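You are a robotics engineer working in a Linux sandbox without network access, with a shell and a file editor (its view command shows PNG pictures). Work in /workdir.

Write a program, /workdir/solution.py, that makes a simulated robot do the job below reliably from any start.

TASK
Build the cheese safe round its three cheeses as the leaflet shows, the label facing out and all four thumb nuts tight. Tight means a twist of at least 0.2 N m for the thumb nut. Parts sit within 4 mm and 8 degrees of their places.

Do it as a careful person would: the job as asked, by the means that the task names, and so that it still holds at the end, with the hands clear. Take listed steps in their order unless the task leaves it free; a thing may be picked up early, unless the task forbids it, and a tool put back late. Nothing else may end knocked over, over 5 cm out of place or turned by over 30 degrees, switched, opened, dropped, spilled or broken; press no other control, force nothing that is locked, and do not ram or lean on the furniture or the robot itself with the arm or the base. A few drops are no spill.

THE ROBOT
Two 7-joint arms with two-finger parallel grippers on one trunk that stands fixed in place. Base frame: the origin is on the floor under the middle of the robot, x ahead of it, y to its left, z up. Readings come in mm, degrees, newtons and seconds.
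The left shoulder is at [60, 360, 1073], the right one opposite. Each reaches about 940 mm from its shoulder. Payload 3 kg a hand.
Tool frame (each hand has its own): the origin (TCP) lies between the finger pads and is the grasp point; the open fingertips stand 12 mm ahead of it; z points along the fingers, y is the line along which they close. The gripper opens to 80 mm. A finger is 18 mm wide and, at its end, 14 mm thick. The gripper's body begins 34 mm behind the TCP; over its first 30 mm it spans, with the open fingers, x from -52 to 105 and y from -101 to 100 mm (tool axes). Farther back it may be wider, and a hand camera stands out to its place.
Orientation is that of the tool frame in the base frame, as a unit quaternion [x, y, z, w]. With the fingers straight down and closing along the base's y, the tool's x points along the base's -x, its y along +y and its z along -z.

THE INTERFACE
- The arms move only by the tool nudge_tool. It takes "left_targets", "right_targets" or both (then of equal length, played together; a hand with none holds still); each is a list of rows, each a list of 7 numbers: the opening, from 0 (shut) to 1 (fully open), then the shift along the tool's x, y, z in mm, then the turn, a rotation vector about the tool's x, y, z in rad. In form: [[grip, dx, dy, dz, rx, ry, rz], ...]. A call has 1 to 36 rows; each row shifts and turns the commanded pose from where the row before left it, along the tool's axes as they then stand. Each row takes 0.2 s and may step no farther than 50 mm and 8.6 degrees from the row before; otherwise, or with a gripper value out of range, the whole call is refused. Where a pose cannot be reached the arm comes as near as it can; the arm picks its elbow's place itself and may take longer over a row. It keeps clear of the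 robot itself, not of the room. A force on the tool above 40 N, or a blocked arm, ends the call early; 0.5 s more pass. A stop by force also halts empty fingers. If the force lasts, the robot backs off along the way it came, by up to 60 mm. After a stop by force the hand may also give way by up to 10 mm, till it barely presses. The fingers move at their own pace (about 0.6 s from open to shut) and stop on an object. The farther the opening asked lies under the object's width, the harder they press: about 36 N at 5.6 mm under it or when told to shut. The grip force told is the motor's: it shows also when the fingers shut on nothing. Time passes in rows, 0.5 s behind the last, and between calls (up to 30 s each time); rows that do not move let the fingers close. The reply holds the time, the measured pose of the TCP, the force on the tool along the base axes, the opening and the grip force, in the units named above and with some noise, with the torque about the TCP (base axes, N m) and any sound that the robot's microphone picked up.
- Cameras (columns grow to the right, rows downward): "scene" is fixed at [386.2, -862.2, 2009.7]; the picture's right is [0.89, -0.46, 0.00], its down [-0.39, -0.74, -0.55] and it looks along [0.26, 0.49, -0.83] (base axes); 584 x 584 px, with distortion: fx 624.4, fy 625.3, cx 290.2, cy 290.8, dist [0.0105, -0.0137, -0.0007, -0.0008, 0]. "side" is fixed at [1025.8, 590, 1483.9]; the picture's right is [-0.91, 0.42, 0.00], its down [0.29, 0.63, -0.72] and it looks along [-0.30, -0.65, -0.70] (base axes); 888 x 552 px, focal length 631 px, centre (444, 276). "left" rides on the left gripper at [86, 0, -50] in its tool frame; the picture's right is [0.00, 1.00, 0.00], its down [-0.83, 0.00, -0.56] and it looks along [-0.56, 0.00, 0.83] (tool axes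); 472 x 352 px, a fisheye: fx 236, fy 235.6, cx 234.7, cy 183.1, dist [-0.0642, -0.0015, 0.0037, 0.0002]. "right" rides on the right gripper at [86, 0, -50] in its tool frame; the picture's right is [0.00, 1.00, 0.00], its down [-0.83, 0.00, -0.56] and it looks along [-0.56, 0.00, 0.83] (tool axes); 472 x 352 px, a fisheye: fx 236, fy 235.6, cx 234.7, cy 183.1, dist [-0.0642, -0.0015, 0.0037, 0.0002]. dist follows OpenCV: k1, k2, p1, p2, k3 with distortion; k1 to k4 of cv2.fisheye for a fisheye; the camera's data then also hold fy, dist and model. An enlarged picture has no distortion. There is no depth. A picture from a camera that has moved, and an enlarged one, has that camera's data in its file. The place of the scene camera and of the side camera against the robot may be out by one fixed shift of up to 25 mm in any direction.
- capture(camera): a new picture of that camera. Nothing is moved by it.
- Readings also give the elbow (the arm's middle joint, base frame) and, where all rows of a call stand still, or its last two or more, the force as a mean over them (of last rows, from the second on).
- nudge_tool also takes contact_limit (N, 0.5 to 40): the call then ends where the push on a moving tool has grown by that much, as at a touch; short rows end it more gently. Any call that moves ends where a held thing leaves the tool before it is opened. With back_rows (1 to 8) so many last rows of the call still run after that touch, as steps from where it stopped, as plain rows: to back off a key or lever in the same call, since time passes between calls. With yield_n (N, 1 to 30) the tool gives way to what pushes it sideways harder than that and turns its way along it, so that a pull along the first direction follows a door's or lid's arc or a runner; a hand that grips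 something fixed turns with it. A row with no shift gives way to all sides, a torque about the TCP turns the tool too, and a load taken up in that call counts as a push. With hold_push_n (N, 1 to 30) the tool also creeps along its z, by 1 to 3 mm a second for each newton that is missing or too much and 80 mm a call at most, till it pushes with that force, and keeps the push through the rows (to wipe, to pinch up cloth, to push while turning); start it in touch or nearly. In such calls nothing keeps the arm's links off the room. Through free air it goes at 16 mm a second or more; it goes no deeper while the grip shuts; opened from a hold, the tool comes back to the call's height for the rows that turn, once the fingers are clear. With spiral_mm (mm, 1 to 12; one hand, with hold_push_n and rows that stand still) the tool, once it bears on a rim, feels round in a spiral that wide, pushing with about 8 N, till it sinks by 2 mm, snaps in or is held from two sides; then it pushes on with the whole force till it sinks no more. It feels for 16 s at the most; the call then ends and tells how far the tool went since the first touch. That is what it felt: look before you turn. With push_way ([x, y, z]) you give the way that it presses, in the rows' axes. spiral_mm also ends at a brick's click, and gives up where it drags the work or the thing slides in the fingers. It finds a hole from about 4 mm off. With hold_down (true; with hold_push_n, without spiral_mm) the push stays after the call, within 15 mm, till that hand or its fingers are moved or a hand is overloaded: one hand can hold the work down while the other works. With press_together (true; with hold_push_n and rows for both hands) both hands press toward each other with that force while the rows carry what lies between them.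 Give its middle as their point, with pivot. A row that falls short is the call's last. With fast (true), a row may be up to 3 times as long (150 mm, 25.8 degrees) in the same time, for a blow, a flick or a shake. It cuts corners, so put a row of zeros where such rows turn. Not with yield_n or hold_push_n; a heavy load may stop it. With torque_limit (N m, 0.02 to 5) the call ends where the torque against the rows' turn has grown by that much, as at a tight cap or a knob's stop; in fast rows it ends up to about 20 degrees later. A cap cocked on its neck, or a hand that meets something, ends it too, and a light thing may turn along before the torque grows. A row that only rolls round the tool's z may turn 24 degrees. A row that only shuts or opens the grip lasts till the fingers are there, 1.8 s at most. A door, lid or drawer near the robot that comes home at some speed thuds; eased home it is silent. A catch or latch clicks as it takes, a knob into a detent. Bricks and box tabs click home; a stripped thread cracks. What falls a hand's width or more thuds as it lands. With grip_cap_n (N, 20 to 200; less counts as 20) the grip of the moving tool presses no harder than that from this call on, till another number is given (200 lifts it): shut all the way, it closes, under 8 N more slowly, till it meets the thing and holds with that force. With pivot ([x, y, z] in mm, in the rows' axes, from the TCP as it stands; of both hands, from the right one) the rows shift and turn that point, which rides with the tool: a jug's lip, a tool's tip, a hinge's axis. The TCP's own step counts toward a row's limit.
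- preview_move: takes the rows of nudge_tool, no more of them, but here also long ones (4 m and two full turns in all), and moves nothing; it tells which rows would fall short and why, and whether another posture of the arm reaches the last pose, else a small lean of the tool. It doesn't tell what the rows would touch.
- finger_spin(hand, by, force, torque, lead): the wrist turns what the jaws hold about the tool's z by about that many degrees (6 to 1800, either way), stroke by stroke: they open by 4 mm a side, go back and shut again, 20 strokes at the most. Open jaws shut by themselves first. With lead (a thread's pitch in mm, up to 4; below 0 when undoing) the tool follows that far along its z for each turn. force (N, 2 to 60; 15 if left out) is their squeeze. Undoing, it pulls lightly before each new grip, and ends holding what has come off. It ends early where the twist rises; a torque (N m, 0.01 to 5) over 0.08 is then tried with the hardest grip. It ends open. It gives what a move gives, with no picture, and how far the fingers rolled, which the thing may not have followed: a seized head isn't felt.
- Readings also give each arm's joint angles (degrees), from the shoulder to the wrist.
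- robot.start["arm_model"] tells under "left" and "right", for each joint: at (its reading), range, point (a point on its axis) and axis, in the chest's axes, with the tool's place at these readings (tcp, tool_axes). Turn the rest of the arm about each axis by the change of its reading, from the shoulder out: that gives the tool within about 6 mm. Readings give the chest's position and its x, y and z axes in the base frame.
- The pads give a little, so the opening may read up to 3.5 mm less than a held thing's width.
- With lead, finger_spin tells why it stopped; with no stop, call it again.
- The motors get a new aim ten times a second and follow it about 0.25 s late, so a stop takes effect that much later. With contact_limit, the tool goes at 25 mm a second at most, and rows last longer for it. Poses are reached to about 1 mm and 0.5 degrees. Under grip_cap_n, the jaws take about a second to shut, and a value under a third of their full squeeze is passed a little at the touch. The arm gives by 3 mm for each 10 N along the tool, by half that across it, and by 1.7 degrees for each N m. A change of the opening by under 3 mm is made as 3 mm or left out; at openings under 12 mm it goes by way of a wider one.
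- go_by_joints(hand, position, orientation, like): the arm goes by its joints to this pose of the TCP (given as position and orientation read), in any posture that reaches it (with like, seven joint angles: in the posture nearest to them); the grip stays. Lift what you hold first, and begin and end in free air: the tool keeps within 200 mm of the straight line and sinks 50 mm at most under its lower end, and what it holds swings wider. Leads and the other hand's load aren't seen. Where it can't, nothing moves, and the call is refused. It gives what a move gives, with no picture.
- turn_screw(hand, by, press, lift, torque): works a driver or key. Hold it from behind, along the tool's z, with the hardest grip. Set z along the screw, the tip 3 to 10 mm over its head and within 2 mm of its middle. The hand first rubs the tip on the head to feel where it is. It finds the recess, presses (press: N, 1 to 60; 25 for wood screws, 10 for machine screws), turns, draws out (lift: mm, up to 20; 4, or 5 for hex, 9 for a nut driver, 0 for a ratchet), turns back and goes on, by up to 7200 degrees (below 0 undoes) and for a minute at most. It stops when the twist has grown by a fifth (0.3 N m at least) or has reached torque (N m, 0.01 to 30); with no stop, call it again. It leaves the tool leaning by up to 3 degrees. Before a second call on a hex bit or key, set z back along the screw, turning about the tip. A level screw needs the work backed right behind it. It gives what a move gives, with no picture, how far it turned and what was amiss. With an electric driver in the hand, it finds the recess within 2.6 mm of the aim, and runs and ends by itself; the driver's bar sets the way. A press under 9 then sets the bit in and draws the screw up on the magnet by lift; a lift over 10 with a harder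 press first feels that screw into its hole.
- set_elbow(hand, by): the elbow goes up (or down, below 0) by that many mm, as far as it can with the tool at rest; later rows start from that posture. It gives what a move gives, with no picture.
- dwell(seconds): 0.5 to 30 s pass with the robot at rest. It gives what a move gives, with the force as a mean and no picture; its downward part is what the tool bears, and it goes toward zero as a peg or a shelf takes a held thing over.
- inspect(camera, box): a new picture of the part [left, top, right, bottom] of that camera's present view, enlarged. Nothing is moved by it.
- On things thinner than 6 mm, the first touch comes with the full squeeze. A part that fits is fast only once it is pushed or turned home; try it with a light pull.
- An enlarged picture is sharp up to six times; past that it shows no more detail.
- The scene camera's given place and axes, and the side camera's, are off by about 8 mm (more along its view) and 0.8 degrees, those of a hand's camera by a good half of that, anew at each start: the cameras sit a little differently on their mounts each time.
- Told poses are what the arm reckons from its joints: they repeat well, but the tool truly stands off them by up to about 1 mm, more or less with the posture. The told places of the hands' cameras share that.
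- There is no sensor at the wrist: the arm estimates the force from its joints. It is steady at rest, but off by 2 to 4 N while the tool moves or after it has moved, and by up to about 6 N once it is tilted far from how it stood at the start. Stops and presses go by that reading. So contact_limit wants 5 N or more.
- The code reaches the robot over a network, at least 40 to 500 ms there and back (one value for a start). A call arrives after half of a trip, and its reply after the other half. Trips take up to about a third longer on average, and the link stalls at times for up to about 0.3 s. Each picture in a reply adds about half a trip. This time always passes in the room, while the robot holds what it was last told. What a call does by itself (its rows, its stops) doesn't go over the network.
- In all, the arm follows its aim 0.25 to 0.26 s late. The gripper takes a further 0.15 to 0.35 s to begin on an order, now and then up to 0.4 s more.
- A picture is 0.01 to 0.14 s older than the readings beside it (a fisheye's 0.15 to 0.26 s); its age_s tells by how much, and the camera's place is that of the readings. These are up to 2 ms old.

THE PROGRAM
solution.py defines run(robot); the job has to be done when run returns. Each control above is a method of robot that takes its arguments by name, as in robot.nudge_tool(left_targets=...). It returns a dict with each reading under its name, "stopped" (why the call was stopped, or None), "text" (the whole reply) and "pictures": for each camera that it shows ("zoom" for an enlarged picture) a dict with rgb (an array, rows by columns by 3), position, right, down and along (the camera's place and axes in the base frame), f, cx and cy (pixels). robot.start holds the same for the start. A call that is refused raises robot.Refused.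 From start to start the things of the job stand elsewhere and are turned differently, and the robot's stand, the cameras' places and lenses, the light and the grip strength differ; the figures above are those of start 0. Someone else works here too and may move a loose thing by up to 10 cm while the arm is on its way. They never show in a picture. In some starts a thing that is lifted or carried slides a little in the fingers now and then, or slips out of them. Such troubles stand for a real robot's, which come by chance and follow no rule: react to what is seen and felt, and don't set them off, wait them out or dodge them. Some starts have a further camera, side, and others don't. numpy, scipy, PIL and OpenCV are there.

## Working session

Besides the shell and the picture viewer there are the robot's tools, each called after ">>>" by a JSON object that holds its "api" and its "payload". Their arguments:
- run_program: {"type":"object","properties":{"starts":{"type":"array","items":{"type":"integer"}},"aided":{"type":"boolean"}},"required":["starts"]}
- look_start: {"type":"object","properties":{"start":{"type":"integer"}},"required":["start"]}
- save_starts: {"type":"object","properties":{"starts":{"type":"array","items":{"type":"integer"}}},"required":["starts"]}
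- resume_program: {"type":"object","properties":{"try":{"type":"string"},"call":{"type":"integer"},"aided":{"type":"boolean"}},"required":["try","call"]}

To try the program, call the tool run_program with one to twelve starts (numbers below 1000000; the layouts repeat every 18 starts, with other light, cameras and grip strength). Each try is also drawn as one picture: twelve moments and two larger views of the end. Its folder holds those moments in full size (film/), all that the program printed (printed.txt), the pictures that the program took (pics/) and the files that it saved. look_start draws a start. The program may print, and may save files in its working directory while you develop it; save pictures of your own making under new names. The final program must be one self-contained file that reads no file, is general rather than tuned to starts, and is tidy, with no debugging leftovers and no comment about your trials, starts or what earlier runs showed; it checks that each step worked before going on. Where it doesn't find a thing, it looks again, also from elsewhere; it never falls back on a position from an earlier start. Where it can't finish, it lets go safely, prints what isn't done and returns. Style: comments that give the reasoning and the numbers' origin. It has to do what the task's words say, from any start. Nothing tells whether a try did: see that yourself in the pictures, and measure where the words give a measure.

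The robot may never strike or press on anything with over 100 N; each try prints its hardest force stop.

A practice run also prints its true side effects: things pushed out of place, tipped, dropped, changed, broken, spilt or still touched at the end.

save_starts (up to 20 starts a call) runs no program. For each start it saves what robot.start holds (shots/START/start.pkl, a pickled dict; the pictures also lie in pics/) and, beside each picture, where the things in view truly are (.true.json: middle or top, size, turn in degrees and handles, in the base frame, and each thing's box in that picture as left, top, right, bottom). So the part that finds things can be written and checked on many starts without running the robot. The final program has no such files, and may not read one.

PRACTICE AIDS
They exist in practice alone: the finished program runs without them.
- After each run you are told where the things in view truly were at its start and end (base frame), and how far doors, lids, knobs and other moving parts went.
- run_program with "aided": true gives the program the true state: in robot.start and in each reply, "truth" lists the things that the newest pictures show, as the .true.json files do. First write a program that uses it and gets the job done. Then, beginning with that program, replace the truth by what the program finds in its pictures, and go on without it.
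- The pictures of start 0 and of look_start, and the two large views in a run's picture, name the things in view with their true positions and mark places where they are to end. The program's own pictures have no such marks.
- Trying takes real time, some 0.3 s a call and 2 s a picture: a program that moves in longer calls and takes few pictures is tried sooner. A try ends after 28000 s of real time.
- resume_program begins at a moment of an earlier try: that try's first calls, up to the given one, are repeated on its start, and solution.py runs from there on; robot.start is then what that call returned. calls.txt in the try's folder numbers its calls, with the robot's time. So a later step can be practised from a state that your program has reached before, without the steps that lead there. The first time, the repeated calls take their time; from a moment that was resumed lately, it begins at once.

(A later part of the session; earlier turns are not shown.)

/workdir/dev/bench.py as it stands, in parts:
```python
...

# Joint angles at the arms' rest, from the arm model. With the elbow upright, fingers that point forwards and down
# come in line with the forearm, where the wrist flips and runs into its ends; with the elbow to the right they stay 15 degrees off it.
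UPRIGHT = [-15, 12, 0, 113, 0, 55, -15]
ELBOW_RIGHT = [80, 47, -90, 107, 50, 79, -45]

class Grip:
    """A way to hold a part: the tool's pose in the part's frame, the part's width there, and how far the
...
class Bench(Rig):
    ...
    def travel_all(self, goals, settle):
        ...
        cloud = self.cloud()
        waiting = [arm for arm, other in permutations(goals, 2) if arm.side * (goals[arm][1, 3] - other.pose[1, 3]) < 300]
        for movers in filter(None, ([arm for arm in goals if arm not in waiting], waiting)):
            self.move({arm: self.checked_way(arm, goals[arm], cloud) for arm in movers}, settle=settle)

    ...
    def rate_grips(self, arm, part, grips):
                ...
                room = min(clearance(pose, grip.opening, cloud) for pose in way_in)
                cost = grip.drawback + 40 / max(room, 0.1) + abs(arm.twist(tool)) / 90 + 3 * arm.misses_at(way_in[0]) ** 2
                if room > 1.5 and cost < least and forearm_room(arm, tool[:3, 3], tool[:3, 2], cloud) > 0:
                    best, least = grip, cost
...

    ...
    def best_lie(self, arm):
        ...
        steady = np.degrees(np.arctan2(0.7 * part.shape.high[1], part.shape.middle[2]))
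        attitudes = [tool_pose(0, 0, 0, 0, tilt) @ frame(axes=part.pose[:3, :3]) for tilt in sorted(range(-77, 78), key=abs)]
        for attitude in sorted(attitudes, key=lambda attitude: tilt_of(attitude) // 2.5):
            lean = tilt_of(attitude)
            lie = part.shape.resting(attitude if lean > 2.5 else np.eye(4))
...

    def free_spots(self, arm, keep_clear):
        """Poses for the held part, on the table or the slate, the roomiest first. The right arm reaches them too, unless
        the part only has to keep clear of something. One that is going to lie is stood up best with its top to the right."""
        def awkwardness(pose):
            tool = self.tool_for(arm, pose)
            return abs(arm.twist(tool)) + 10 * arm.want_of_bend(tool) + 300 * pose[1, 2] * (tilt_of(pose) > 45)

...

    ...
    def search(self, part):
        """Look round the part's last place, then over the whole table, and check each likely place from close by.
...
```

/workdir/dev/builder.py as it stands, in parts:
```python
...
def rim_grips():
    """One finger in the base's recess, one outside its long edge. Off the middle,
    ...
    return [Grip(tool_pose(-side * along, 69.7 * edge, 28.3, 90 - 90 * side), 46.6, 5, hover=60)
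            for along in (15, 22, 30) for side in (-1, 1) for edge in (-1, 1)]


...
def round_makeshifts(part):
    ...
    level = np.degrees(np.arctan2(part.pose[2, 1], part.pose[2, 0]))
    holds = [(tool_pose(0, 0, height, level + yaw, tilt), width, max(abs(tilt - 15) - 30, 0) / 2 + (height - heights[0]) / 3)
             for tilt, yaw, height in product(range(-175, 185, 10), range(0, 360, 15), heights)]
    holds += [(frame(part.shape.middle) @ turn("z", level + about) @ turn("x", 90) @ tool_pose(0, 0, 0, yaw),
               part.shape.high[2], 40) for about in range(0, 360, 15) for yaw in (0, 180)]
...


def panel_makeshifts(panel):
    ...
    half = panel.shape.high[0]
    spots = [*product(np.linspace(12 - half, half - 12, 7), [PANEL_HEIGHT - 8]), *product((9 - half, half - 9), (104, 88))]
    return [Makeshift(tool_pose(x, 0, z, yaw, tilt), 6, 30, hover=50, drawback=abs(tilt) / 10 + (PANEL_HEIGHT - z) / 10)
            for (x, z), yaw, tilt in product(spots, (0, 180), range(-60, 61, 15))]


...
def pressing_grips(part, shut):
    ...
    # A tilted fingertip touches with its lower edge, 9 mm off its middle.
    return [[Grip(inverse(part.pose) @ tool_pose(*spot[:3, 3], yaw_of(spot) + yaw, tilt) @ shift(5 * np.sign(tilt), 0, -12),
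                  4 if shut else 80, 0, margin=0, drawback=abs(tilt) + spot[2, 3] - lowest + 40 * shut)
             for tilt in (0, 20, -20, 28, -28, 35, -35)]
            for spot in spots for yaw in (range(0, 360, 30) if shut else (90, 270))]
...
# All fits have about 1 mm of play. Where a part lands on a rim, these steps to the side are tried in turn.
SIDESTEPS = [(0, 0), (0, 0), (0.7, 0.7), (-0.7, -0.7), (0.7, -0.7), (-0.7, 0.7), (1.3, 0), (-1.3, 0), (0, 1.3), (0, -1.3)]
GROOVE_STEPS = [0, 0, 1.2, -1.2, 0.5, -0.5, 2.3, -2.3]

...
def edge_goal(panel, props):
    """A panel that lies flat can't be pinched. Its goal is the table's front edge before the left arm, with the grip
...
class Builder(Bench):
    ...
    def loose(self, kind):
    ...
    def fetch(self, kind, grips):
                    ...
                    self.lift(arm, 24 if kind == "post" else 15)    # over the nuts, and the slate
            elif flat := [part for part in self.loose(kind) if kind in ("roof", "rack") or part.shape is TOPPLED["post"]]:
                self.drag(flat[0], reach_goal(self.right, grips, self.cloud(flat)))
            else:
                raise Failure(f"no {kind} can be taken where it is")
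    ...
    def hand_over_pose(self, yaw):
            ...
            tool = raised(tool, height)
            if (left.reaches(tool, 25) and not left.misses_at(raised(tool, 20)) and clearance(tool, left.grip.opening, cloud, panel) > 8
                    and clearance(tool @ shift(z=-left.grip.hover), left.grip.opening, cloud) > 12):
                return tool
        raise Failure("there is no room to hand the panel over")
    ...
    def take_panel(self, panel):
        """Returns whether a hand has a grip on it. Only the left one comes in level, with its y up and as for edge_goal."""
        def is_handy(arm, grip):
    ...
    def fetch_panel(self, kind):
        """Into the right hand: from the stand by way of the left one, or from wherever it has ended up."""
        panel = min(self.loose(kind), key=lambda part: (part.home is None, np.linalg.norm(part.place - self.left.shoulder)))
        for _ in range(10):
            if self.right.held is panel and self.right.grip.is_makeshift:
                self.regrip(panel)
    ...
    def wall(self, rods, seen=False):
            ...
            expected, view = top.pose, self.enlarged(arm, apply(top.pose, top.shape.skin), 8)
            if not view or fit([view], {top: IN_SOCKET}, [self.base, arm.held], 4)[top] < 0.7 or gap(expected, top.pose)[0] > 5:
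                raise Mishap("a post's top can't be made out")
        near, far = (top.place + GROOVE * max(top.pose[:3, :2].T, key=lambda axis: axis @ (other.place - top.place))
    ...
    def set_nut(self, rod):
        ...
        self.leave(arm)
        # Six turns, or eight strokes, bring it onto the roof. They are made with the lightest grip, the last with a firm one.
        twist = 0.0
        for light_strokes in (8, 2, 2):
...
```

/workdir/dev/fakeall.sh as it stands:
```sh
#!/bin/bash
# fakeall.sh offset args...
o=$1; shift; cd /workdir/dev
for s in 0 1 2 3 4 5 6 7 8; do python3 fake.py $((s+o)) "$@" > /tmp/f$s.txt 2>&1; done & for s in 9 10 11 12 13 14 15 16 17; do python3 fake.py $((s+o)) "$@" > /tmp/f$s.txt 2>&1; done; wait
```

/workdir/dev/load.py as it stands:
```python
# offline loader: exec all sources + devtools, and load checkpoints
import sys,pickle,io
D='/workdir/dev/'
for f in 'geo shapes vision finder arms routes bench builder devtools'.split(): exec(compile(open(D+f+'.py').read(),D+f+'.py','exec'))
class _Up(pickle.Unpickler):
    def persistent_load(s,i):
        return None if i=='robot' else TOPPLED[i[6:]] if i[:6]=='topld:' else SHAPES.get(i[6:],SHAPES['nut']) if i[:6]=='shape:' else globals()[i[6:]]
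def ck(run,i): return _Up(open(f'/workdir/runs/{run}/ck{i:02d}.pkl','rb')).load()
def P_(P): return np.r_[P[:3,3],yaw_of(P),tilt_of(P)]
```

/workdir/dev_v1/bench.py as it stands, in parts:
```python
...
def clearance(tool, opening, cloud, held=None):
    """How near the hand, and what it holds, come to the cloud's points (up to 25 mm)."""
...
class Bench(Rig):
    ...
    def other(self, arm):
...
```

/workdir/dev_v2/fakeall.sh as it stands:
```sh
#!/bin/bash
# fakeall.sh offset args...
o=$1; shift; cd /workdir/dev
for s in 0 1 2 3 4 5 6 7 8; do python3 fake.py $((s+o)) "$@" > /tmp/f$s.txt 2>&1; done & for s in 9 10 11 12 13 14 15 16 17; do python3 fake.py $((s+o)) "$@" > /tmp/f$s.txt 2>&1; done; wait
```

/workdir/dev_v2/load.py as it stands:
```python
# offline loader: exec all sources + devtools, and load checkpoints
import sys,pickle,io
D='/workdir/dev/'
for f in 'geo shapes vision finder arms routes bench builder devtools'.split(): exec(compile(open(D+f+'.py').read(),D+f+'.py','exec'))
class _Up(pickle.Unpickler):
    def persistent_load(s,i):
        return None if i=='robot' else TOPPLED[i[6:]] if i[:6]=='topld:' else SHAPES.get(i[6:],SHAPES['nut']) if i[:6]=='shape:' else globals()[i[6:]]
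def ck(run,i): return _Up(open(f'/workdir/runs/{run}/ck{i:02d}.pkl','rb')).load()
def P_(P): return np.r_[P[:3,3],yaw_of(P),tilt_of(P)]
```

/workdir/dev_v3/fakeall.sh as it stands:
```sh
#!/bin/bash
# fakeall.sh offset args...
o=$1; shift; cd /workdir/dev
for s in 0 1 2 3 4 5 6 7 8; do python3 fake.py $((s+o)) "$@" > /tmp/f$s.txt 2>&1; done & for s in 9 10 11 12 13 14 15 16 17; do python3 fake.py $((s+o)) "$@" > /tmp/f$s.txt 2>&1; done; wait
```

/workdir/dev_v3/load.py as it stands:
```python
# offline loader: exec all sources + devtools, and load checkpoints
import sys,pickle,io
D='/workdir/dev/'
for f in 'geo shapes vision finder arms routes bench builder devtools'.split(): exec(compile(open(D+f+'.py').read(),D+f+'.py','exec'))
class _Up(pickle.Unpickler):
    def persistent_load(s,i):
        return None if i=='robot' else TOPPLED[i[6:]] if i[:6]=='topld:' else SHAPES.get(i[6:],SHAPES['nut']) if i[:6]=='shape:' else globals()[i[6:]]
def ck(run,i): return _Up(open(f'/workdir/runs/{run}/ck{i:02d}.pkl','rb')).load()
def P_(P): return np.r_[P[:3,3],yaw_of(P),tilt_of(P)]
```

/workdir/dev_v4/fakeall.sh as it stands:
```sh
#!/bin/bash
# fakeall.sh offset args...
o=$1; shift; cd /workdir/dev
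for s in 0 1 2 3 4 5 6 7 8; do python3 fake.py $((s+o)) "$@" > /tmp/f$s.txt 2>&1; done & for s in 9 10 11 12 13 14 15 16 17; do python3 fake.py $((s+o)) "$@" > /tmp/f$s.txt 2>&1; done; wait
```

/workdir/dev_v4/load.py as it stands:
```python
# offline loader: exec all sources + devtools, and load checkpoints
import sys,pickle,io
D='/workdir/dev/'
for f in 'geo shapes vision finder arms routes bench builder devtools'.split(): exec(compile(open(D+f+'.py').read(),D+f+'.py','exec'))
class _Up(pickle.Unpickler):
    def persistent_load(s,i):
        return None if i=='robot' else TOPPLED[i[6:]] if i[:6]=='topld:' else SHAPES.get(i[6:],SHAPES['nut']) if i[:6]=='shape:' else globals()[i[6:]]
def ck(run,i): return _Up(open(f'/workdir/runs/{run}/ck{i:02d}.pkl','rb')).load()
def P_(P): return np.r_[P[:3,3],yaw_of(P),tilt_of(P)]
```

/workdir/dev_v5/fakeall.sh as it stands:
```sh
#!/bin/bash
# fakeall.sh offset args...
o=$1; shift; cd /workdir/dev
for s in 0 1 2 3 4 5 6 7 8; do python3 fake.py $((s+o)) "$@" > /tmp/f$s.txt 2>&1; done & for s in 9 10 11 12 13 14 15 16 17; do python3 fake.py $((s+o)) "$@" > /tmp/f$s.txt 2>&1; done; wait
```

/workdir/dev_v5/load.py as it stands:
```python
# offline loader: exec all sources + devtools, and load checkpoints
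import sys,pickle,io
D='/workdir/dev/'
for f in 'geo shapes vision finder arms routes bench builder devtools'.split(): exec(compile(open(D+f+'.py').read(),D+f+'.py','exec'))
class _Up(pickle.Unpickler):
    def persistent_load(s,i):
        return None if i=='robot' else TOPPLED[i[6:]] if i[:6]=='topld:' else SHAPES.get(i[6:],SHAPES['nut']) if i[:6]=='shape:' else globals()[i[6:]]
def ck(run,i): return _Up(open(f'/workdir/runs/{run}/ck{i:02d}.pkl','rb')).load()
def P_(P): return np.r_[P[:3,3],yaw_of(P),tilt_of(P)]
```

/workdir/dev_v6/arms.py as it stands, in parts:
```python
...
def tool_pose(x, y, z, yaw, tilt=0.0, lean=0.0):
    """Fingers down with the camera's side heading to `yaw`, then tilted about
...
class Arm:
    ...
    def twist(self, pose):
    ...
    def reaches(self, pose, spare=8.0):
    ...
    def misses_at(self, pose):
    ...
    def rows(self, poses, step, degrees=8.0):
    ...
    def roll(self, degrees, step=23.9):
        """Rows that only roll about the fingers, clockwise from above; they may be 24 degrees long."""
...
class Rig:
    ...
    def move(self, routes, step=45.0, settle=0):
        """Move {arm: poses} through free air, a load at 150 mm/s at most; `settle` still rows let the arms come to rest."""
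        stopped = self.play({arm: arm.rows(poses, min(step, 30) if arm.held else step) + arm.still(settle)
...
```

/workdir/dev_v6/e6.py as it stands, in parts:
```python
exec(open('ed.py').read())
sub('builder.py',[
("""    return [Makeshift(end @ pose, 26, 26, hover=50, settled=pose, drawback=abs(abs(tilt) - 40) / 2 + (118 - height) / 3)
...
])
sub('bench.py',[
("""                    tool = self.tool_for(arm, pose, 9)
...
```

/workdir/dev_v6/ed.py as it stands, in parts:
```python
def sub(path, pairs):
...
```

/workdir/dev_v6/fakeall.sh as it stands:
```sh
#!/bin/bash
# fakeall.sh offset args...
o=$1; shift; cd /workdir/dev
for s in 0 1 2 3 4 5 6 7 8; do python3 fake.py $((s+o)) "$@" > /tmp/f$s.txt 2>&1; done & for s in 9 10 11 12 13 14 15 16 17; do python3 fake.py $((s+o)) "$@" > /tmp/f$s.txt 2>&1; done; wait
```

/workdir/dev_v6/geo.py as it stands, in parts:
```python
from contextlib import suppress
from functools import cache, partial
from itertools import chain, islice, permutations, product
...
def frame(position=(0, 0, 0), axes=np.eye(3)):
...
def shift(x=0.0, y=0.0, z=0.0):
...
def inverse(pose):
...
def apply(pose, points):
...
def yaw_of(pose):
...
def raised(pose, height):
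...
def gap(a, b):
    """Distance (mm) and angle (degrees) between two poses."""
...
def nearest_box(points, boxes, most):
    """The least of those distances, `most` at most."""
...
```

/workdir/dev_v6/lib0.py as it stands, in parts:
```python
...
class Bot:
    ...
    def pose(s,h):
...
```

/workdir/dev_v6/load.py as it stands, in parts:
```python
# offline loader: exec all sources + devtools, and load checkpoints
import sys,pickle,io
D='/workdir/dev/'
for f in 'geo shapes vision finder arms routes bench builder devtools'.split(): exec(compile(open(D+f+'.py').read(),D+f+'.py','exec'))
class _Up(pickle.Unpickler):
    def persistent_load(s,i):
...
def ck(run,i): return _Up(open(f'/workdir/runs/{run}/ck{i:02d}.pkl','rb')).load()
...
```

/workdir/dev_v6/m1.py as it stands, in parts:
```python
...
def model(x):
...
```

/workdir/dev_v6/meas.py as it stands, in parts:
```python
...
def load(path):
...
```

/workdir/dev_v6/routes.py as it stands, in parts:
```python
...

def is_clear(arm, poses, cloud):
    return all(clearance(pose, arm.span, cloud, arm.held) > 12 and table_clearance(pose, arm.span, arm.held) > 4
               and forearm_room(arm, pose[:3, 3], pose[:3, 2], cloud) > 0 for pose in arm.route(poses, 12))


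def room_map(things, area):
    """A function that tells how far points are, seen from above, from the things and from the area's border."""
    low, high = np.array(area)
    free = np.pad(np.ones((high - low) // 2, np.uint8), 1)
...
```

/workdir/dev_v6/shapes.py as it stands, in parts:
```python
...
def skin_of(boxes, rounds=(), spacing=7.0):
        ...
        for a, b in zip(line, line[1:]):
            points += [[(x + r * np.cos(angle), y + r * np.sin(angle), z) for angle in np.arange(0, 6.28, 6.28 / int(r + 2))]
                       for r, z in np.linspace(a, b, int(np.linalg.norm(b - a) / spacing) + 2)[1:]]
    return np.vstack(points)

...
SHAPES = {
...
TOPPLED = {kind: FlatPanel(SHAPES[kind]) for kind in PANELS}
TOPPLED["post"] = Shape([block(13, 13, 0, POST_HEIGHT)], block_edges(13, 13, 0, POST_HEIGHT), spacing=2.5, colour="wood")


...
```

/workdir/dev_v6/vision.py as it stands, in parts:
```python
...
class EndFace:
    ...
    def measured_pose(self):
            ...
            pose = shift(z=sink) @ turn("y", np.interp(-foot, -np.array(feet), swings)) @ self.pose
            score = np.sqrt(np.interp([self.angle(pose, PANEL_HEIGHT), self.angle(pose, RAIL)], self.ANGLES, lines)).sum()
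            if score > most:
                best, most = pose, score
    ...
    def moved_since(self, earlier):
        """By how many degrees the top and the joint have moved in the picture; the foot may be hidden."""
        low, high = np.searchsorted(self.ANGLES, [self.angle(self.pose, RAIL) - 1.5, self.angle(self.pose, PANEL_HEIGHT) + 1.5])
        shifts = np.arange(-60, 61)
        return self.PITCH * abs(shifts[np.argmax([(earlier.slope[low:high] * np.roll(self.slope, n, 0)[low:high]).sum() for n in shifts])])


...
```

```bash
cd /workdir; cat dev/ed.py; python3 dev/build.py final; cat > dev/unused.py <<'E'
import ast,re,collections
src=open('/workdir/solution.py').read(); t=ast.parse(src)
names=collections.Counter()
for n in ast.walk(t):
    if isinstance(n,ast.Name) and isinstance(n.ctx,ast.Load): names[n.id]+=1
    if isinstance(n,ast.Attribute) and isinstance(n.ctx,ast.Load): names[n.attr]+=1
for n in ast.walk(t):
    d=[]
    if isinstance(n,(ast.FunctionDef,ast.ClassDef)): d=[n.name]
    if isinstance(n,ast.Name) and isinstance(n.ctx,ast.Store): d=[n.id]
    if isinstance(n,ast.Attribute) and isinstance(n.ctx,ast.Store): d=[n.attr]
    if isinstance(n,ast.alias): d=[n.asname or n.name]
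    for x in d:
        if not names[x] and x not in('_','__init__','run'): print('unused',x,getattr(n,'lineno',''))
for f in ast.walk(t):
    if isinstance(f,ast.FunctionDef):
        used={n.id for n in ast.walk(f) if isinstance(n,ast.Name) and isinstance(n.ctx,ast.Load)}
        for a in f.args.args:
            if a.arg not in used and a.arg!='self': print('arg',f.name,a.arg)
        for n in ast.walk(f):
            if isinstance(n,ast.Name) and isinstance(n.ctx,ast.Store) and n.id not in used and n.id!='_': print('local',f.name,n.id)
print([i+1 for i,l in enumerate(src.split('\n')) if len(l)>120])
E
python3 dev/unused.py
```

```text
def sub(path, pairs):
    path='/workdir/dev/'+path; s=open(path).read()
    for a,b in pairs:
        assert s.count(a)==1,(path,a,s.count(a))
        s=s.replace(a,b)
    open(path,'w').write(s)
def cut(path,a,b,new):
    path='/workdir/dev/'+path; s=open(path).read(); i=s.index(a); j=s.index(b,i) if b else len(s)
    open(path,'w').write(s[:i]+new+s[j:])
arg goal_cost yaws
[171, 331, 751, 758, 760, 1292, 1536, 1633, 1690, 1814, 1824, 1825, 2057, 2071, 2100, 2117, 2462, 2636, 2675, 2723, 2761, 2927]
```

```bash
cd /workdir; cat > /tmp/e2.py <<'E'
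exec(open('/workdir/dev/ed.py').read())
sub('geo.py',[('from contextlib import suppress\n','''"""Build the cheese safe round its three cheeses, in the order of its leaflet: base, rack, cheeses,
posts, the three plain panels, the labelled panel, roof, thumb nuts.

All fits have about 1 mm of play, and the cameras sit several times as far off their told places. So the
hand cameras are first calibrated on the base and the roof, and every part is found by fitting its edges
to enlarged pictures: where it stands, how it sits in the fingers, and where it has ended up.

The far rods lie beyond the arms' reach where the base stands at first. So the roof is laid aside and the
base is slid before the right arm, which then sets in every part; the left one passes on what lies too far.

A step that meets with anything unexpected takes the hands off the work, searches for what has moved or
fallen, and begins again from there.
"""

from contextlib import suppress
''')])
sub('shapes.py',[('''            points += [[(x + r * np.cos(angle), y + r * np.sin(angle), z) for angle in np.arange(0, 6.28, 6.28 / int(r + 2))]
                       for r, z in np.linspace(a, b, int(np.linalg.norm(b - a) / spacing) + 2)[1:]]
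''','''            for r, z in np.linspace(a, b, int(np.linalg.norm(b - a) / spacing) + 2)[1:]:
                angles = np.linspace(0, 2 * np.pi, int(r + 2), endpoint=False)
                points.append([(x + r * np.cos(angle), y + r * np.sin(angle), z) for angle in angles])
'''),('''block_edges(13, 13, 0, POST_HEIGHT), spacing=2.5, colour="wood")''','''block_edges(13, 13, 0, POST_HEIGHT),
                        spacing=2.5, colour="wood")''')])
sub('vision.py',[('''            score = np.sqrt(np.interp([self.angle(pose, PANEL_HEIGHT), self.angle(pose, RAIL)], self.ANGLES, lines)).sum()
''','''            marks = self.angle(pose, PANEL_HEIGHT), self.angle(pose, RAIL)
            score = np.sqrt(np.interp(marks, self.ANGLES, lines)).sum()
'''),('''        low, high = np.searchsorted(self.ANGLES, [self.angle(self.pose, RAIL) - 1.5, self.angle(self.pose, PANEL_HEIGHT) + 1.5])
        shifts = np.arange(-60, 61)
        return self.PITCH * abs(shifts[np.argmax([(earlier.slope[low:high] * np.roll(self.slope, n, 0)[low:high]).sum() for n in shifts])])
''','''        ends = self.angle(self.pose, RAIL) - 1.5, self.angle(self.pose, PANEL_HEIGHT) + 1.5
        rail, shifts = slice(*np.searchsorted(self.ANGLES, ends)), np.arange(-60, 61)
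        matches = [(earlier.slope[rail] * np.roll(self.slope, n, 0)[rail]).sum() for n in shifts]
        return self.PITCH * abs(shifts[np.argmax(matches)])
''')])
sub('arms.py',[('''"""Move {arm: poses} through free air, a load at 150 mm/s at most; `settle` still rows let the arms come to rest."""''','''"""Move {arm: poses} through free air, a load at 150 mm/s at most, and rest for `settle` rows."""''')])
sub('bench.py',[('''# Joint angles at the arms' rest, from the arm model. With the elbow upright, fingers that point forwards and down
# come in line with the forearm, where the wrist flips and runs into its ends; with the elbow to the right they stay 15 degrees off it.
''','''# Joint angles at the arms' rest, from the arm model. With the elbow upright, fingers that point forwards
# and down come in line with the forearm, where the wrist flips and runs into its ends; with the elbow to
# the right they stay 15 degrees off it.
'''),('''        waiting = [arm for arm, other in permutations(goals, 2) if arm.side * (goals[arm][1, 3] - other.pose[1, 3]) < 300]
''','''        waiting = [arm for arm, other in permutations(goals, 2)
                   if arm.side * (goals[arm][1, 3] - other.pose[1, 3]) < 300]
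'''),('''                cost = grip.drawback + 40 / max(room, 0.1) + abs(arm.twist(tool)) / 90 + 3 * arm.misses_at(way_in[0]) ** 2
''','''                cost = (grip.drawback + 40 / max(room, 0.1) + abs(arm.twist(tool)) / 90
                        + 3 * arm.misses_at(way_in[0]) ** 2)
'''),('''        attitudes = [tool_pose(0, 0, 0, 0, tilt) @ frame(axes=part.pose[:3, :3]) for tilt in sorted(range(-77, 78), key=abs)]
''','''        attitudes = [tool_pose(0, 0, 0, 0, tilt) @ frame(axes=part.pose[:3, :3])
                     for tilt in sorted(range(-77, 78), key=abs)]
'''),('''        """Poses for the held part, on the table or the slate, the roomiest first. The right arm reaches them too, unless
        the part only has to keep clear of something. One that is going to lie is stood up best with its top to the right."""
''','''        """Poses for the held part, on the table or the slate, the roomiest first. The right arm reaches
        them too, unless the part only has to keep clear of something. One that is going to lie is stood
        up best with its top to the right."""
''')])
sub('builder.py',[('''    holds = [(tool_pose(0, 0, height, level + yaw, tilt), width, max(abs(tilt - 15) - 30, 0) / 2 + (height - heights[0]) / 3)
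''','''    holds = [(tool_pose(0, 0, height, level + yaw, tilt), width,
              max(abs(tilt - 15) - 30, 0) / 2 + (height - heights[0]) / 3)
'''),('''    spots = [*product(np.linspace(12 - half, half - 12, 7), [PANEL_HEIGHT - 8]), *product((9 - half, half - 9), (104, 88))]
''','''    spots = [*product(np.linspace(12 - half, half - 12, 7), [PANEL_HEIGHT - 8]),
             *product((9 - half, half - 9), (104, 88))]
'''),('''    return [[Grip(inverse(part.pose) @ tool_pose(*spot[:3, 3], yaw_of(spot) + yaw, tilt) @ shift(5 * np.sign(tilt), 0, -12),
''','''    return [[Grip(inverse(part.pose) @ tool_pose(*spot[:3, 3], yaw_of(spot) + yaw, tilt)
                  @ shift(5 * np.sign(tilt), 0, -12),
'''),('''(-0.7, 0.7), (1.3, 0), (-1.3, 0)''','''(-0.7, 0.7),
             (1.3, 0), (-1.3, 0)'''),
('''            elif flat := [part for part in self.loose(kind) if kind in ("roof", "rack") or part.shape is TOPPLED["post"]]:
''','''            elif flat := [part for part in self.loose(kind)
                          if kind in ("roof", "rack") or part.shape is TOPPLED["post"]]:
'''),('''            if (left.reaches(tool, 25) and not left.misses_at(raised(tool, 20)) and clearance(tool, left.grip.opening, cloud, panel) > 8
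''','''            if (left.reaches(tool, 25) and not left.misses_at(raised(tool, 20))
                    and clearance(tool, left.grip.opening, cloud, panel) > 8
'''),('''"""Returns whether a hand has a grip on it. Only the left one comes in level, with its y up and as for edge_goal."""''','''"""Returns whether a hand has a grip on it. Only the left one comes in level, y up, as for edge_goal."""'''),
('''        panel = min(self.loose(kind), key=lambda part: (part.home is None, np.linalg.norm(part.place - self.left.shoulder)))
''','''        panel = min(self.loose(kind),
                    key=lambda part: (part.home is None, np.linalg.norm(part.place - self.left.shoulder)))
'''),('''            if not view or fit([view], {top: IN_SOCKET}, [self.base, arm.held], 4)[top] < 0.7 or gap(expected, top.pose)[0] > 5:
''','''            if (not view or fit([view], {top: IN_SOCKET}, [self.base, arm.held], 4)[top] < 0.7
                    or gap(expected, top.pose)[0] > 5):
'''),('''        # Six turns, or eight strokes, bring it onto the roof. They are made with the lightest grip, the last with a firm one.
''','''        # Six turns, or eight strokes, bring it onto the roof. They are made with the lightest grip; a firm one follows.
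''')])
E
python3 /tmp/e2.py; python3 dev/build.py final; python3 dev/unused.py; python3 dev/build.py; cd dev; timeout 500 python3 fake.py 3 clear | tail -12 | cut -c1-250
```

```text
arg goal_cost yaws
[]
0 look round 0; 1 clear the roof out of the way 21; 2 bring the base within reach 14;   !! close right None -0.6 25.0 [ 706. -180.  911.  256.   -0.    0.] base
3 rack 27; 4 slide the base to the work place 15; 5 goat cheese 21; 6 ashed cheese 20; 7 washed cheese 23; 8 post 1 39; 9 post 2 40; 10 post 3 56; 11 post 4 55; 12 long panel 68; 13 short panel 68; 14 short panel 68; 15 labelled panel 62; 16 roof 31;

sim 1060.7999999999972 moves 394 pics 126 cpu 30.6219322681427
RANGE left [-13, 6, -100, 54, -17, 23, -137] [86, 83, 19, 131, 126, 94, 10]
RANGE right [-54, -8, -26, 50, -46, 23, -175] [37, 71, 53, 130, 21, 80, 99]
{'roof': [841.0, 435.0, 352.0], 'rack': [704.0, 348.0, 207.0], 'cheese': [1401.0, 1200.0, 715.0], 'post': [3258.0, 1661.0, 1251.0], 'panel': [3878.0, 1920.0, 967.0], 'nut': [2354.0, 1599.0, 1406.0]}
```

```bash
cd /workdir; timeout 575 bash dev/fakeall.sh 0 clear; for s in $(seq 0 17); do echo "== $s $(grep -oE "FAILED.{0,90}|sim [0-9]*" /tmp/f$s.txt | head -2)"; grep -oE "([0-9]+ [a-z ]+ [0-9 ]*; )?  !! .*" /tmp/f$s.txt | cut -c1-170 | head -5; done
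```

```text
== 0 sim 1075
== 1 sim 1084
== 2 sim 1076
== 3 sim 1060
2 bring the base within reach 14;   !! close right None -0.6 25.0 [ 706. -180.  911.  256.   -0.    0.] base
== 4 sim 1031
== 5 sim 1095
== 6 sim 1101
== 7 sim 1060
== 8 sim 1072
== 9 sim 1071
== 10 sim 1069
== 11 sim 1049
== 12 sim 1114
== 13 sim 1077
0 look round 0;   !! close right roof 25.0 0.8 [ 876. -413.  782.  270.   -0.    9.] base
== 14 sim 1055
== 15 sim 1050
== 16 sim 1061
== 17 sim 1073
1 clear the roof out of the way 22;   !! close right None -1.0 25.0 [766. -71. 866. 278.  -0.   0.] base
  !! close right None -2.8 25.0 [766. -71. 828. 278.  -0.   0.] base
  !! close right None -2.8 25.0 [766. -71. 803. 278.  -0.   0.] base
  !! close right None -2.8 25.0 [766. -71. 778. 278.  -0.   0.] base
  !! close right None -2.8 25.0 [738. -59. 798. 268.  -0.   0.] base
```

```bash
cd /workdir; cat > /tmp/dbg.py <<'E'
exec(open('/workdir/dev/load.py').read())
for g in rim_grips():
    d=[nearest_box(apply(inverse(g.pose),SHAPES['base'].skin[SHAPES['base'].skin[:,2]>21]),b[None],25.) for b in hand_boxes(g.opening)]
    print(g.pose[:3,3],yaw_of(g.pose),np.round(d,1)[:8])
E
python3 /tmp/dbg.py; for r in runs/021_start5[3-8] runs/021_start35; do echo $r; dev/lg $(basename $r) 2 3 140 | head -14; done
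```

```text
[ 15.  -69.7  28.3] 180.0 [25.  25.  25.  25.  25.  22.2 -2.8 25. ]
[15.  69.7 28.3] 180.0 [25.  25.  25.  25.  25.  22.2 -2.8 25. ]
[-15.  -69.7  28.3] 0.0 [25.  25.  25.  25.  25.  22.2 -2.8 25. ]
[-15.   69.7  28.3] 0.0 [25.  25.  25.  25.  25.  22.2 -2.8 25. ]
[ 22.  -69.7  28.3] 180.0 [25.  25.  24.2 25.  18.2 25.   4.2 25. ]
[22.  69.7 28.3] 180.0 [25.  25.  24.2 25.  18.2 25.   4.2 25. ]
[-22.  -69.7  28.3] 0.0 [25.  25.  24.2 25.  18.2 25.   4.2 25. ]
[-22.   69.7  28.3] 0.0 [25.  25.  24.2 25.  18.2 25.   4.2 25. ]
[ 30.  -69.7  28.3] 180.0 [25.  25.  16.2 25.  10.2 25.  12.2 25. ]
[30.  69.7 28.3] 180.0 [25.  25.  16.2 25.  10.2 25.  12.2 25. ]
[-30.  -69.7  28.3] 0.0 [25.  25.  16.2 25.  10.2 25.  12.2 25. ]
[-30.   69.7  28.3] 0.0 [25.  25.  16.2 25.  10.2 25.  12.2 25. ]
runs/021_start53
[33 64] ===== 2 bring the base within reach
[34 72] play r22 [763.5 -56.3 827.3 278.19 0.01 0.16] w59.9 g0.0 F[1.4 0.4 0.5] 
[35 72] fit base sup 0.95 d [ 0.45 0.61 -0.45 0.04 -0. -0.09] at [836.96 -76.53 739.64 -81.85 0.04]
[36 74] play r2 [763.9 -56.9 777.1 278.19 -0.01 -0.16] w59.9 g0.1 F[ 1.3 -0.1 0.2] 
[37 75] play r3 [763.9 -57.2 767.7 278.19 -0.01 -0.16] w59.9 g0.1 F[ 1.7 -0.6 0. ] CL7 
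[38 77] play r1 [763.7 -57.1 767.5 278.11 0.08 -0.09] w46.6 g32.8 F[1.2 0.2 0.6] 
[39 79] play r4 [750.7 -37.7 767.4 263.51 0.09 -0.08] w46.6 g33.5 F[-0.2 -0.3 -0.7] 
[40 80] play r1 [751.4 -38.8 767.9 263.03 0.16 0.01] w59.6 g0.0 F[-0.1 -0.5 0.3] 
[41 82] play r3 [751.4 -38.1 827.6 263.03 0.16 0.01] w59.6 g0.0 F[ 0.9 0.3 -0.2] 
[42 82] fit base sup 0.95 d [ 1.41 0.94 -0.19 0.11 0.03 0.29] at [817.27 -76.59 739.81 -96.22 0.11]
runs/021_start54
[49 104] ===== 2 bring the base within reach
runs/021_start55
[57 116] ===== 2 bring the base within reach
runs/021_start56
[35 59] ===== 2 bring the base within reach
runs/021_start57
[32 57] ===== 2 bring the base within reach
[33 68] play r21 [761.7 -69.7 826.8 289.54 0.35 0.1 ] w59.9 g0.0 F[-1.1 0.2 1.8] 
[34 68] fit base sup 0.96 d [ 0.59 -1.37 -0.26 -0.02 0.06 -0.09] at [837.47 -76.5 739.86 -70.65 0.06]
[35 69] play r2 [761.5 -71.1 778. 289.54 -0.05 -0.32] w59.9 g0.0 F[ 0.5 -1.3 2.5] 
[36 70] play r3 [761.9 -71.5 768. 289.54 0.04 -0.25] w59.9 g0.1 F[-0.4 -2.1 2.5] CL7 
[37 72] play r1 [762. -71.4 767.9 289.38 -0.25 -0.04] w46.6 g23.3 F[ 0. -0.2 2.4] 
[38 74] play r4 [735.8 -71.8 766.9 274.78 -0.41 -0.06] w47.5 g23.0 F[-0.4 2.3 1.4] 
[39 75] play r1 [736.1 -72. 767.9 274.3 -0.41 -0.07] w59.6 g0.0 F[-0.1 -0.1 1.3] 
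[40 76] play r3 [735.6 -71.6 827.6 274.3 -0.41 -0.07] w59.6 g0.2 F[-1.2 -1.2 1.8] 
[41 76] fit base sup 0.96 d [-1.72 0.45 -0.1 -0. 0.03 2.8 ] at [808.07 -93.87 739.9 -82.45 0.03]
runs/021_start58
[33 66] ===== 2 bring the base within reach
runs/021_start35
[33 64] ===== 2 bring the base within reach
[34 73] play r22 [764. -56.3 826.8 278.28 -0. 0. ] w60.1 g0.0 F[ 0.4 1. -0.3] 
[35 73] fit base sup 0.91 d [ 0.24 0.46 -0.03 0.06 0.09 -0.13] at [836.88 -76.25 740.09 -81.87 0.11]
[36 74] play r2 [763.5 -56.4 779. 278.28 -0. 0. ] w60.1 g0.1 F[0.8 0.7 0.5] 
[37 76] play r4 [763.3 -56.9 767.3 278.28 -0. 0. ] w60.1 g0.0 F[ 1. -0.3 -1.5] CL7 
[38 77] play r1 [763.1 -56.9 767.4 277.87 -0. 0. ] w46.5 g41.1 F[-0.9 -1. -1.1] 
[39 80] play r4 [748.2 -64.6 766.7 268.54 -0.24 -0.08] w46.5 g40.7 F[ 0.3 1.8 -0.8] 
[40 81] play r1 [748.5 -64.4 767.9 268.06 -0.24 -0.09] w59.5 g0.1 F[ 0. -0.3 -1.1] 
[41 82] play r3 [748.4 -64.5 827.8 268.06 -0.24 -0.09] w59.5 g0.0 F[ 1.1 0. -1. ] 
[42 82] fit base sup 0.94 d [-1.18 0.94 -0.29 0.03 0.06 0.77] at [817.84 -94.9 739.71 -90.83 0.07]
```

```bash
cd /workdir; cat > /tmp/al.py <<'E'
import re,glob,numpy as np,os
for f in sorted(glob.glob('/workdir/runs/01[4-9]*/log.txt')+glob.glob('/workdir/runs/02*/log.txt')):
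    T=open(f).read(); m=re.search(r'===== 2 bring.*?(?=\n\[\d+ \d+\] =====|\Z)',T,re.S)
    if not m: continue
    L=m[0].split('\n'); out=[]
    for i,l in enumerate(L):
        if re.search(r'w4[5-8]\.\d g[1-4]\d',l) and 'r1 [' in l:
            t=np.array(re.search(r'r1 \[(.*?)\]',l)[1].split(),float)
            b=next((np.array(re.search(r'at \[(.*?)\]',k)[1].split(),float) for k in L[i::-1] if 'fit base' in k),None)
            a=np.radians(b[3]); d=t[:2]-b[:2]; out.append('%.0f'%abs(d@[np.cos(a),np.sin(a)]))
        if 'stopped' in l: out.append('STOP '+l[l.index('stopped')+19:][:70])
    if out: print(os.path.basename(os.path.dirname(f)),out)
E
python3 /tmp/al.py
```

```text
014_start21 ['30']
015_start21 ['30']
017_start26 ['30']
017_start30 ['30']
017_start31 ['30']
017_start33 ['22']
017_start35 ['30']
018_start39 ['31']
018_start44 ['30']
018_start47 ['STOP stopped in row 13 (left hand): the force on the tool changed by as muc']
018_start48 ['30']
019_start30 ['30', 'STOP stopped in row 4 (right hand): the force on the tool passed its limit ', 'STOP ight hand): the force on the tool passed its limit at 40 N (the readin', 'STOP stopped in row 2 (right hand): the force on the tool passed its limit ']
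019_start39 ['30', 'STOP stopped in row 6 (right hand): the force on the tool passed its limit ', 'STOP ight hand): the force on the tool passed its limit at 40 N (the readin']
019_start44 ['30']
019_start49 ['30', 'STOP stopped in row 2 (right hand): the force on the tool passed its limit ', 'STOP ight hand): the force on the tool passed its limit at 40 N (the readin']
019_start51 ['23']
020_start30 ['30']
020_start31 ['30']
020_start33 ['22']
020_start35 ['30']
020_start44 ['30']
020_start49 ['30']
020_start51 ['22']
021_start33 ['22']
021_start35 ['30']
021_start53 ['30']
021_start57 ['30']
```

```bash
cd /workdir; sed -i 's/for along in (15, 22, 30) for side/for along in (22, 30) for side/' dev/builder.py; python3 dev/build.py stop=6; timeout 575 bash dev/fakeall.sh 0 clear; for s in $(seq 0 17); do echo "== $s $(grep -oE "FAILED.{0,90}|sim [0-9]*" /tmp/f$s.txt | head -2) $(grep -oE "([0-9]+ [a-z ]+ [0-9 ]*; )?  !! .*" /tmp/f$s.txt | cut -c1-170 | head -5)"; done; timeout 300 bash dev/fakeall.sh 18 clear move=base; for s in $(seq 0 17); do echo "== $s $(grep -oE "FAILED.{0,90}|sim [0-9]*" /tmp/f$s.txt | head -2) $(grep -oE "([0-9]+ [a-z ]+ [0-9 ]*; )?  !! .*" /tmp/f$s.txt | cut -c1-170 | head -3)"; done
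```

```text
== 0 sim 83 
== 1 sim 85 
== 2 sim 84 
== 3 sim 97 2 bring the base within reach 14;   !! close right None -0.6 25.0 [ 706. -180.  911.  256.   -0.    0.] base
== 4 sim 84 
== 5 sim 84 
== 6 sim 84 
== 7 sim 83 
== 8 sim 100 
== 9 sim 83 
== 10 sim 83 
== 11 sim 82 
== 12 sim 99 
== 13 sim 102 0 look round 0;   !! close right roof 25.0 0.8 [ 876. -413.  782.  270.   -0.    9.] base
== 14 sim 83 
== 15 sim 101 
== 16 sim 85 
== 17 sim 101 
== 0 sim 114 1 clear the roof out of the way 21;   !! close right None 2.2 25.0 [ 819. -196.  848.  182.  -28.   -0.] base
  !! close right None 2.0 25.0 [ 819. -196.  809.  182.  -28.   -0.] base
  !! joints right wrist [20, 55, -9, 93, 8, 5, 7] [799, -216, 765, 182, -28, 0] 
== 1 sim 120 
== 2 sim 117 1 clear the roof out of the way 22;   !! close right None 1.9 25.0 [819. -14. 897. 357.  28.   0.] base
  !! close right None 2.0 25.0 [819. -14. 809. 357.  28.   0.] base
== 3 sim 98 2 bring the base within reach 13;   !! close right None 1.8 25.0 [ 714. -253.  911.  245.   -0.    0.] base
== 4 sim 120 1 clear the roof out of the way 22;   !! close right None 1.9 25.0 [804.  15. 897. 365.  28.   0.] base
  !! close right None 2.0 25.0 [804.  15. 809. 365.  28.   0.] base
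== 5 sim 115 
== 6 sim 118 1 clear the roof out of the way 22;   !! close right None 1.9 25.0 [ 781. -105.  897.  363.   28.    0.] base
  !! close right None 2.0 25.0 [ 781. -105.  809.  363.   28.    0.] base
== 7 sim 117 
== 8 sim 100 
== 9 sim 97 
== 10 sim 98 
== 11 sim 97 1 clear the roof out of the way 21;   !! close right None 1.8 25.0 [ 787. -272.  896.  242.   -0.   -0.] base
== 12 sim 99 
== 13 sim 117 0 look round 0;   !! close right roof 25.0 0.8 [ 876. -413.  782.  270.   -0.    9.] base
1 clear the roof out of the way 23;   !! joints right wrist [22, 54, -8, 94, -9, 5, 24] [781, -156, 765, 184, -28, 0] 
  !! joints right wrist [22, 52, -8, 96, -9, 6, 23] [781, -156, 785, 184, -28, 0] 
== 14 sim 113 
== 15 sim 119 
== 16 sim 115 1 clear the roof out of the way 22;   !! joints right wrist [22, 55, -6, 92, -14, 6, 27] [780, -131, 765, 186, -28, 0] 
== 17 sim 99 
```

```bash
cd /workdir; cat > /tmp/e3.py <<'E'
exec(open('/workdir/dev/ed.py').read())
sub('routes.py',[('''def is_clear(arm, poses, cloud):
    return all(clearance(pose, arm.span, cloud, arm.held) > 12 and table_clearance(pose, arm.span, arm.held) > 4
               and forearm_room(arm, pose[:3, 3], pose[:3, 2], cloud) > 0 for pose in arm.route(poses, 12))
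''','''def is_clear(arm, poses, cloud):
    """Empty fingers take up to a second to reach a new opening, so at first their present one counts too."""
    route = arm.route(poses, 12)
    if not arm.held and any(clearance(pose, arm.width, cloud) < 6 for pose in route[:15]):
        return False
    return all(clearance(pose, arm.span, cloud, arm.held) > 12 and table_clearance(pose, arm.span, arm.held) > 4
               and forearm_room(arm, pose[:3, 3], pose[:3, 2], cloud) > 0 for pose in route)
''')])
E
python3 /tmp/e3.py; python3 dev/build.py; timeout 575 bash dev/fakeall.sh 0 clear; for s in $(seq 0 17); do echo "== $s $(grep -oE "FAILED.{0,90}|sim [0-9]*" /tmp/f$s.txt | head -2) $(grep -oE "([0-9]+ [a-z ]+ [0-9 ]*; )?  !! .*" /tmp/f$s.txt | cut -c1-170 | head -5)"; done; rm -rf dev_v7; cp -r dev dev_v7
```

```text
== 0 sim 1075 
== 1 sim 1084 
== 2 sim 1076 
== 3 sim 1061 
== 4 sim 1031 
== 5 sim 1095 
== 6 sim 1101 
== 7 sim 1060 
== 8 sim 1072 
== 9 sim 1071 
== 10 sim 1069 
== 11 sim 1049 
== 12 sim 1114 
== 13 sim 1077 0 look round 0;   !! close right roof 25.0 0.8 [ 876. -413.  782.  270.   -0.    9.] base
== 14 sim 1055 
== 15 sim 1050 
== 16 sim 1061 
== 17 sim 1073 
```

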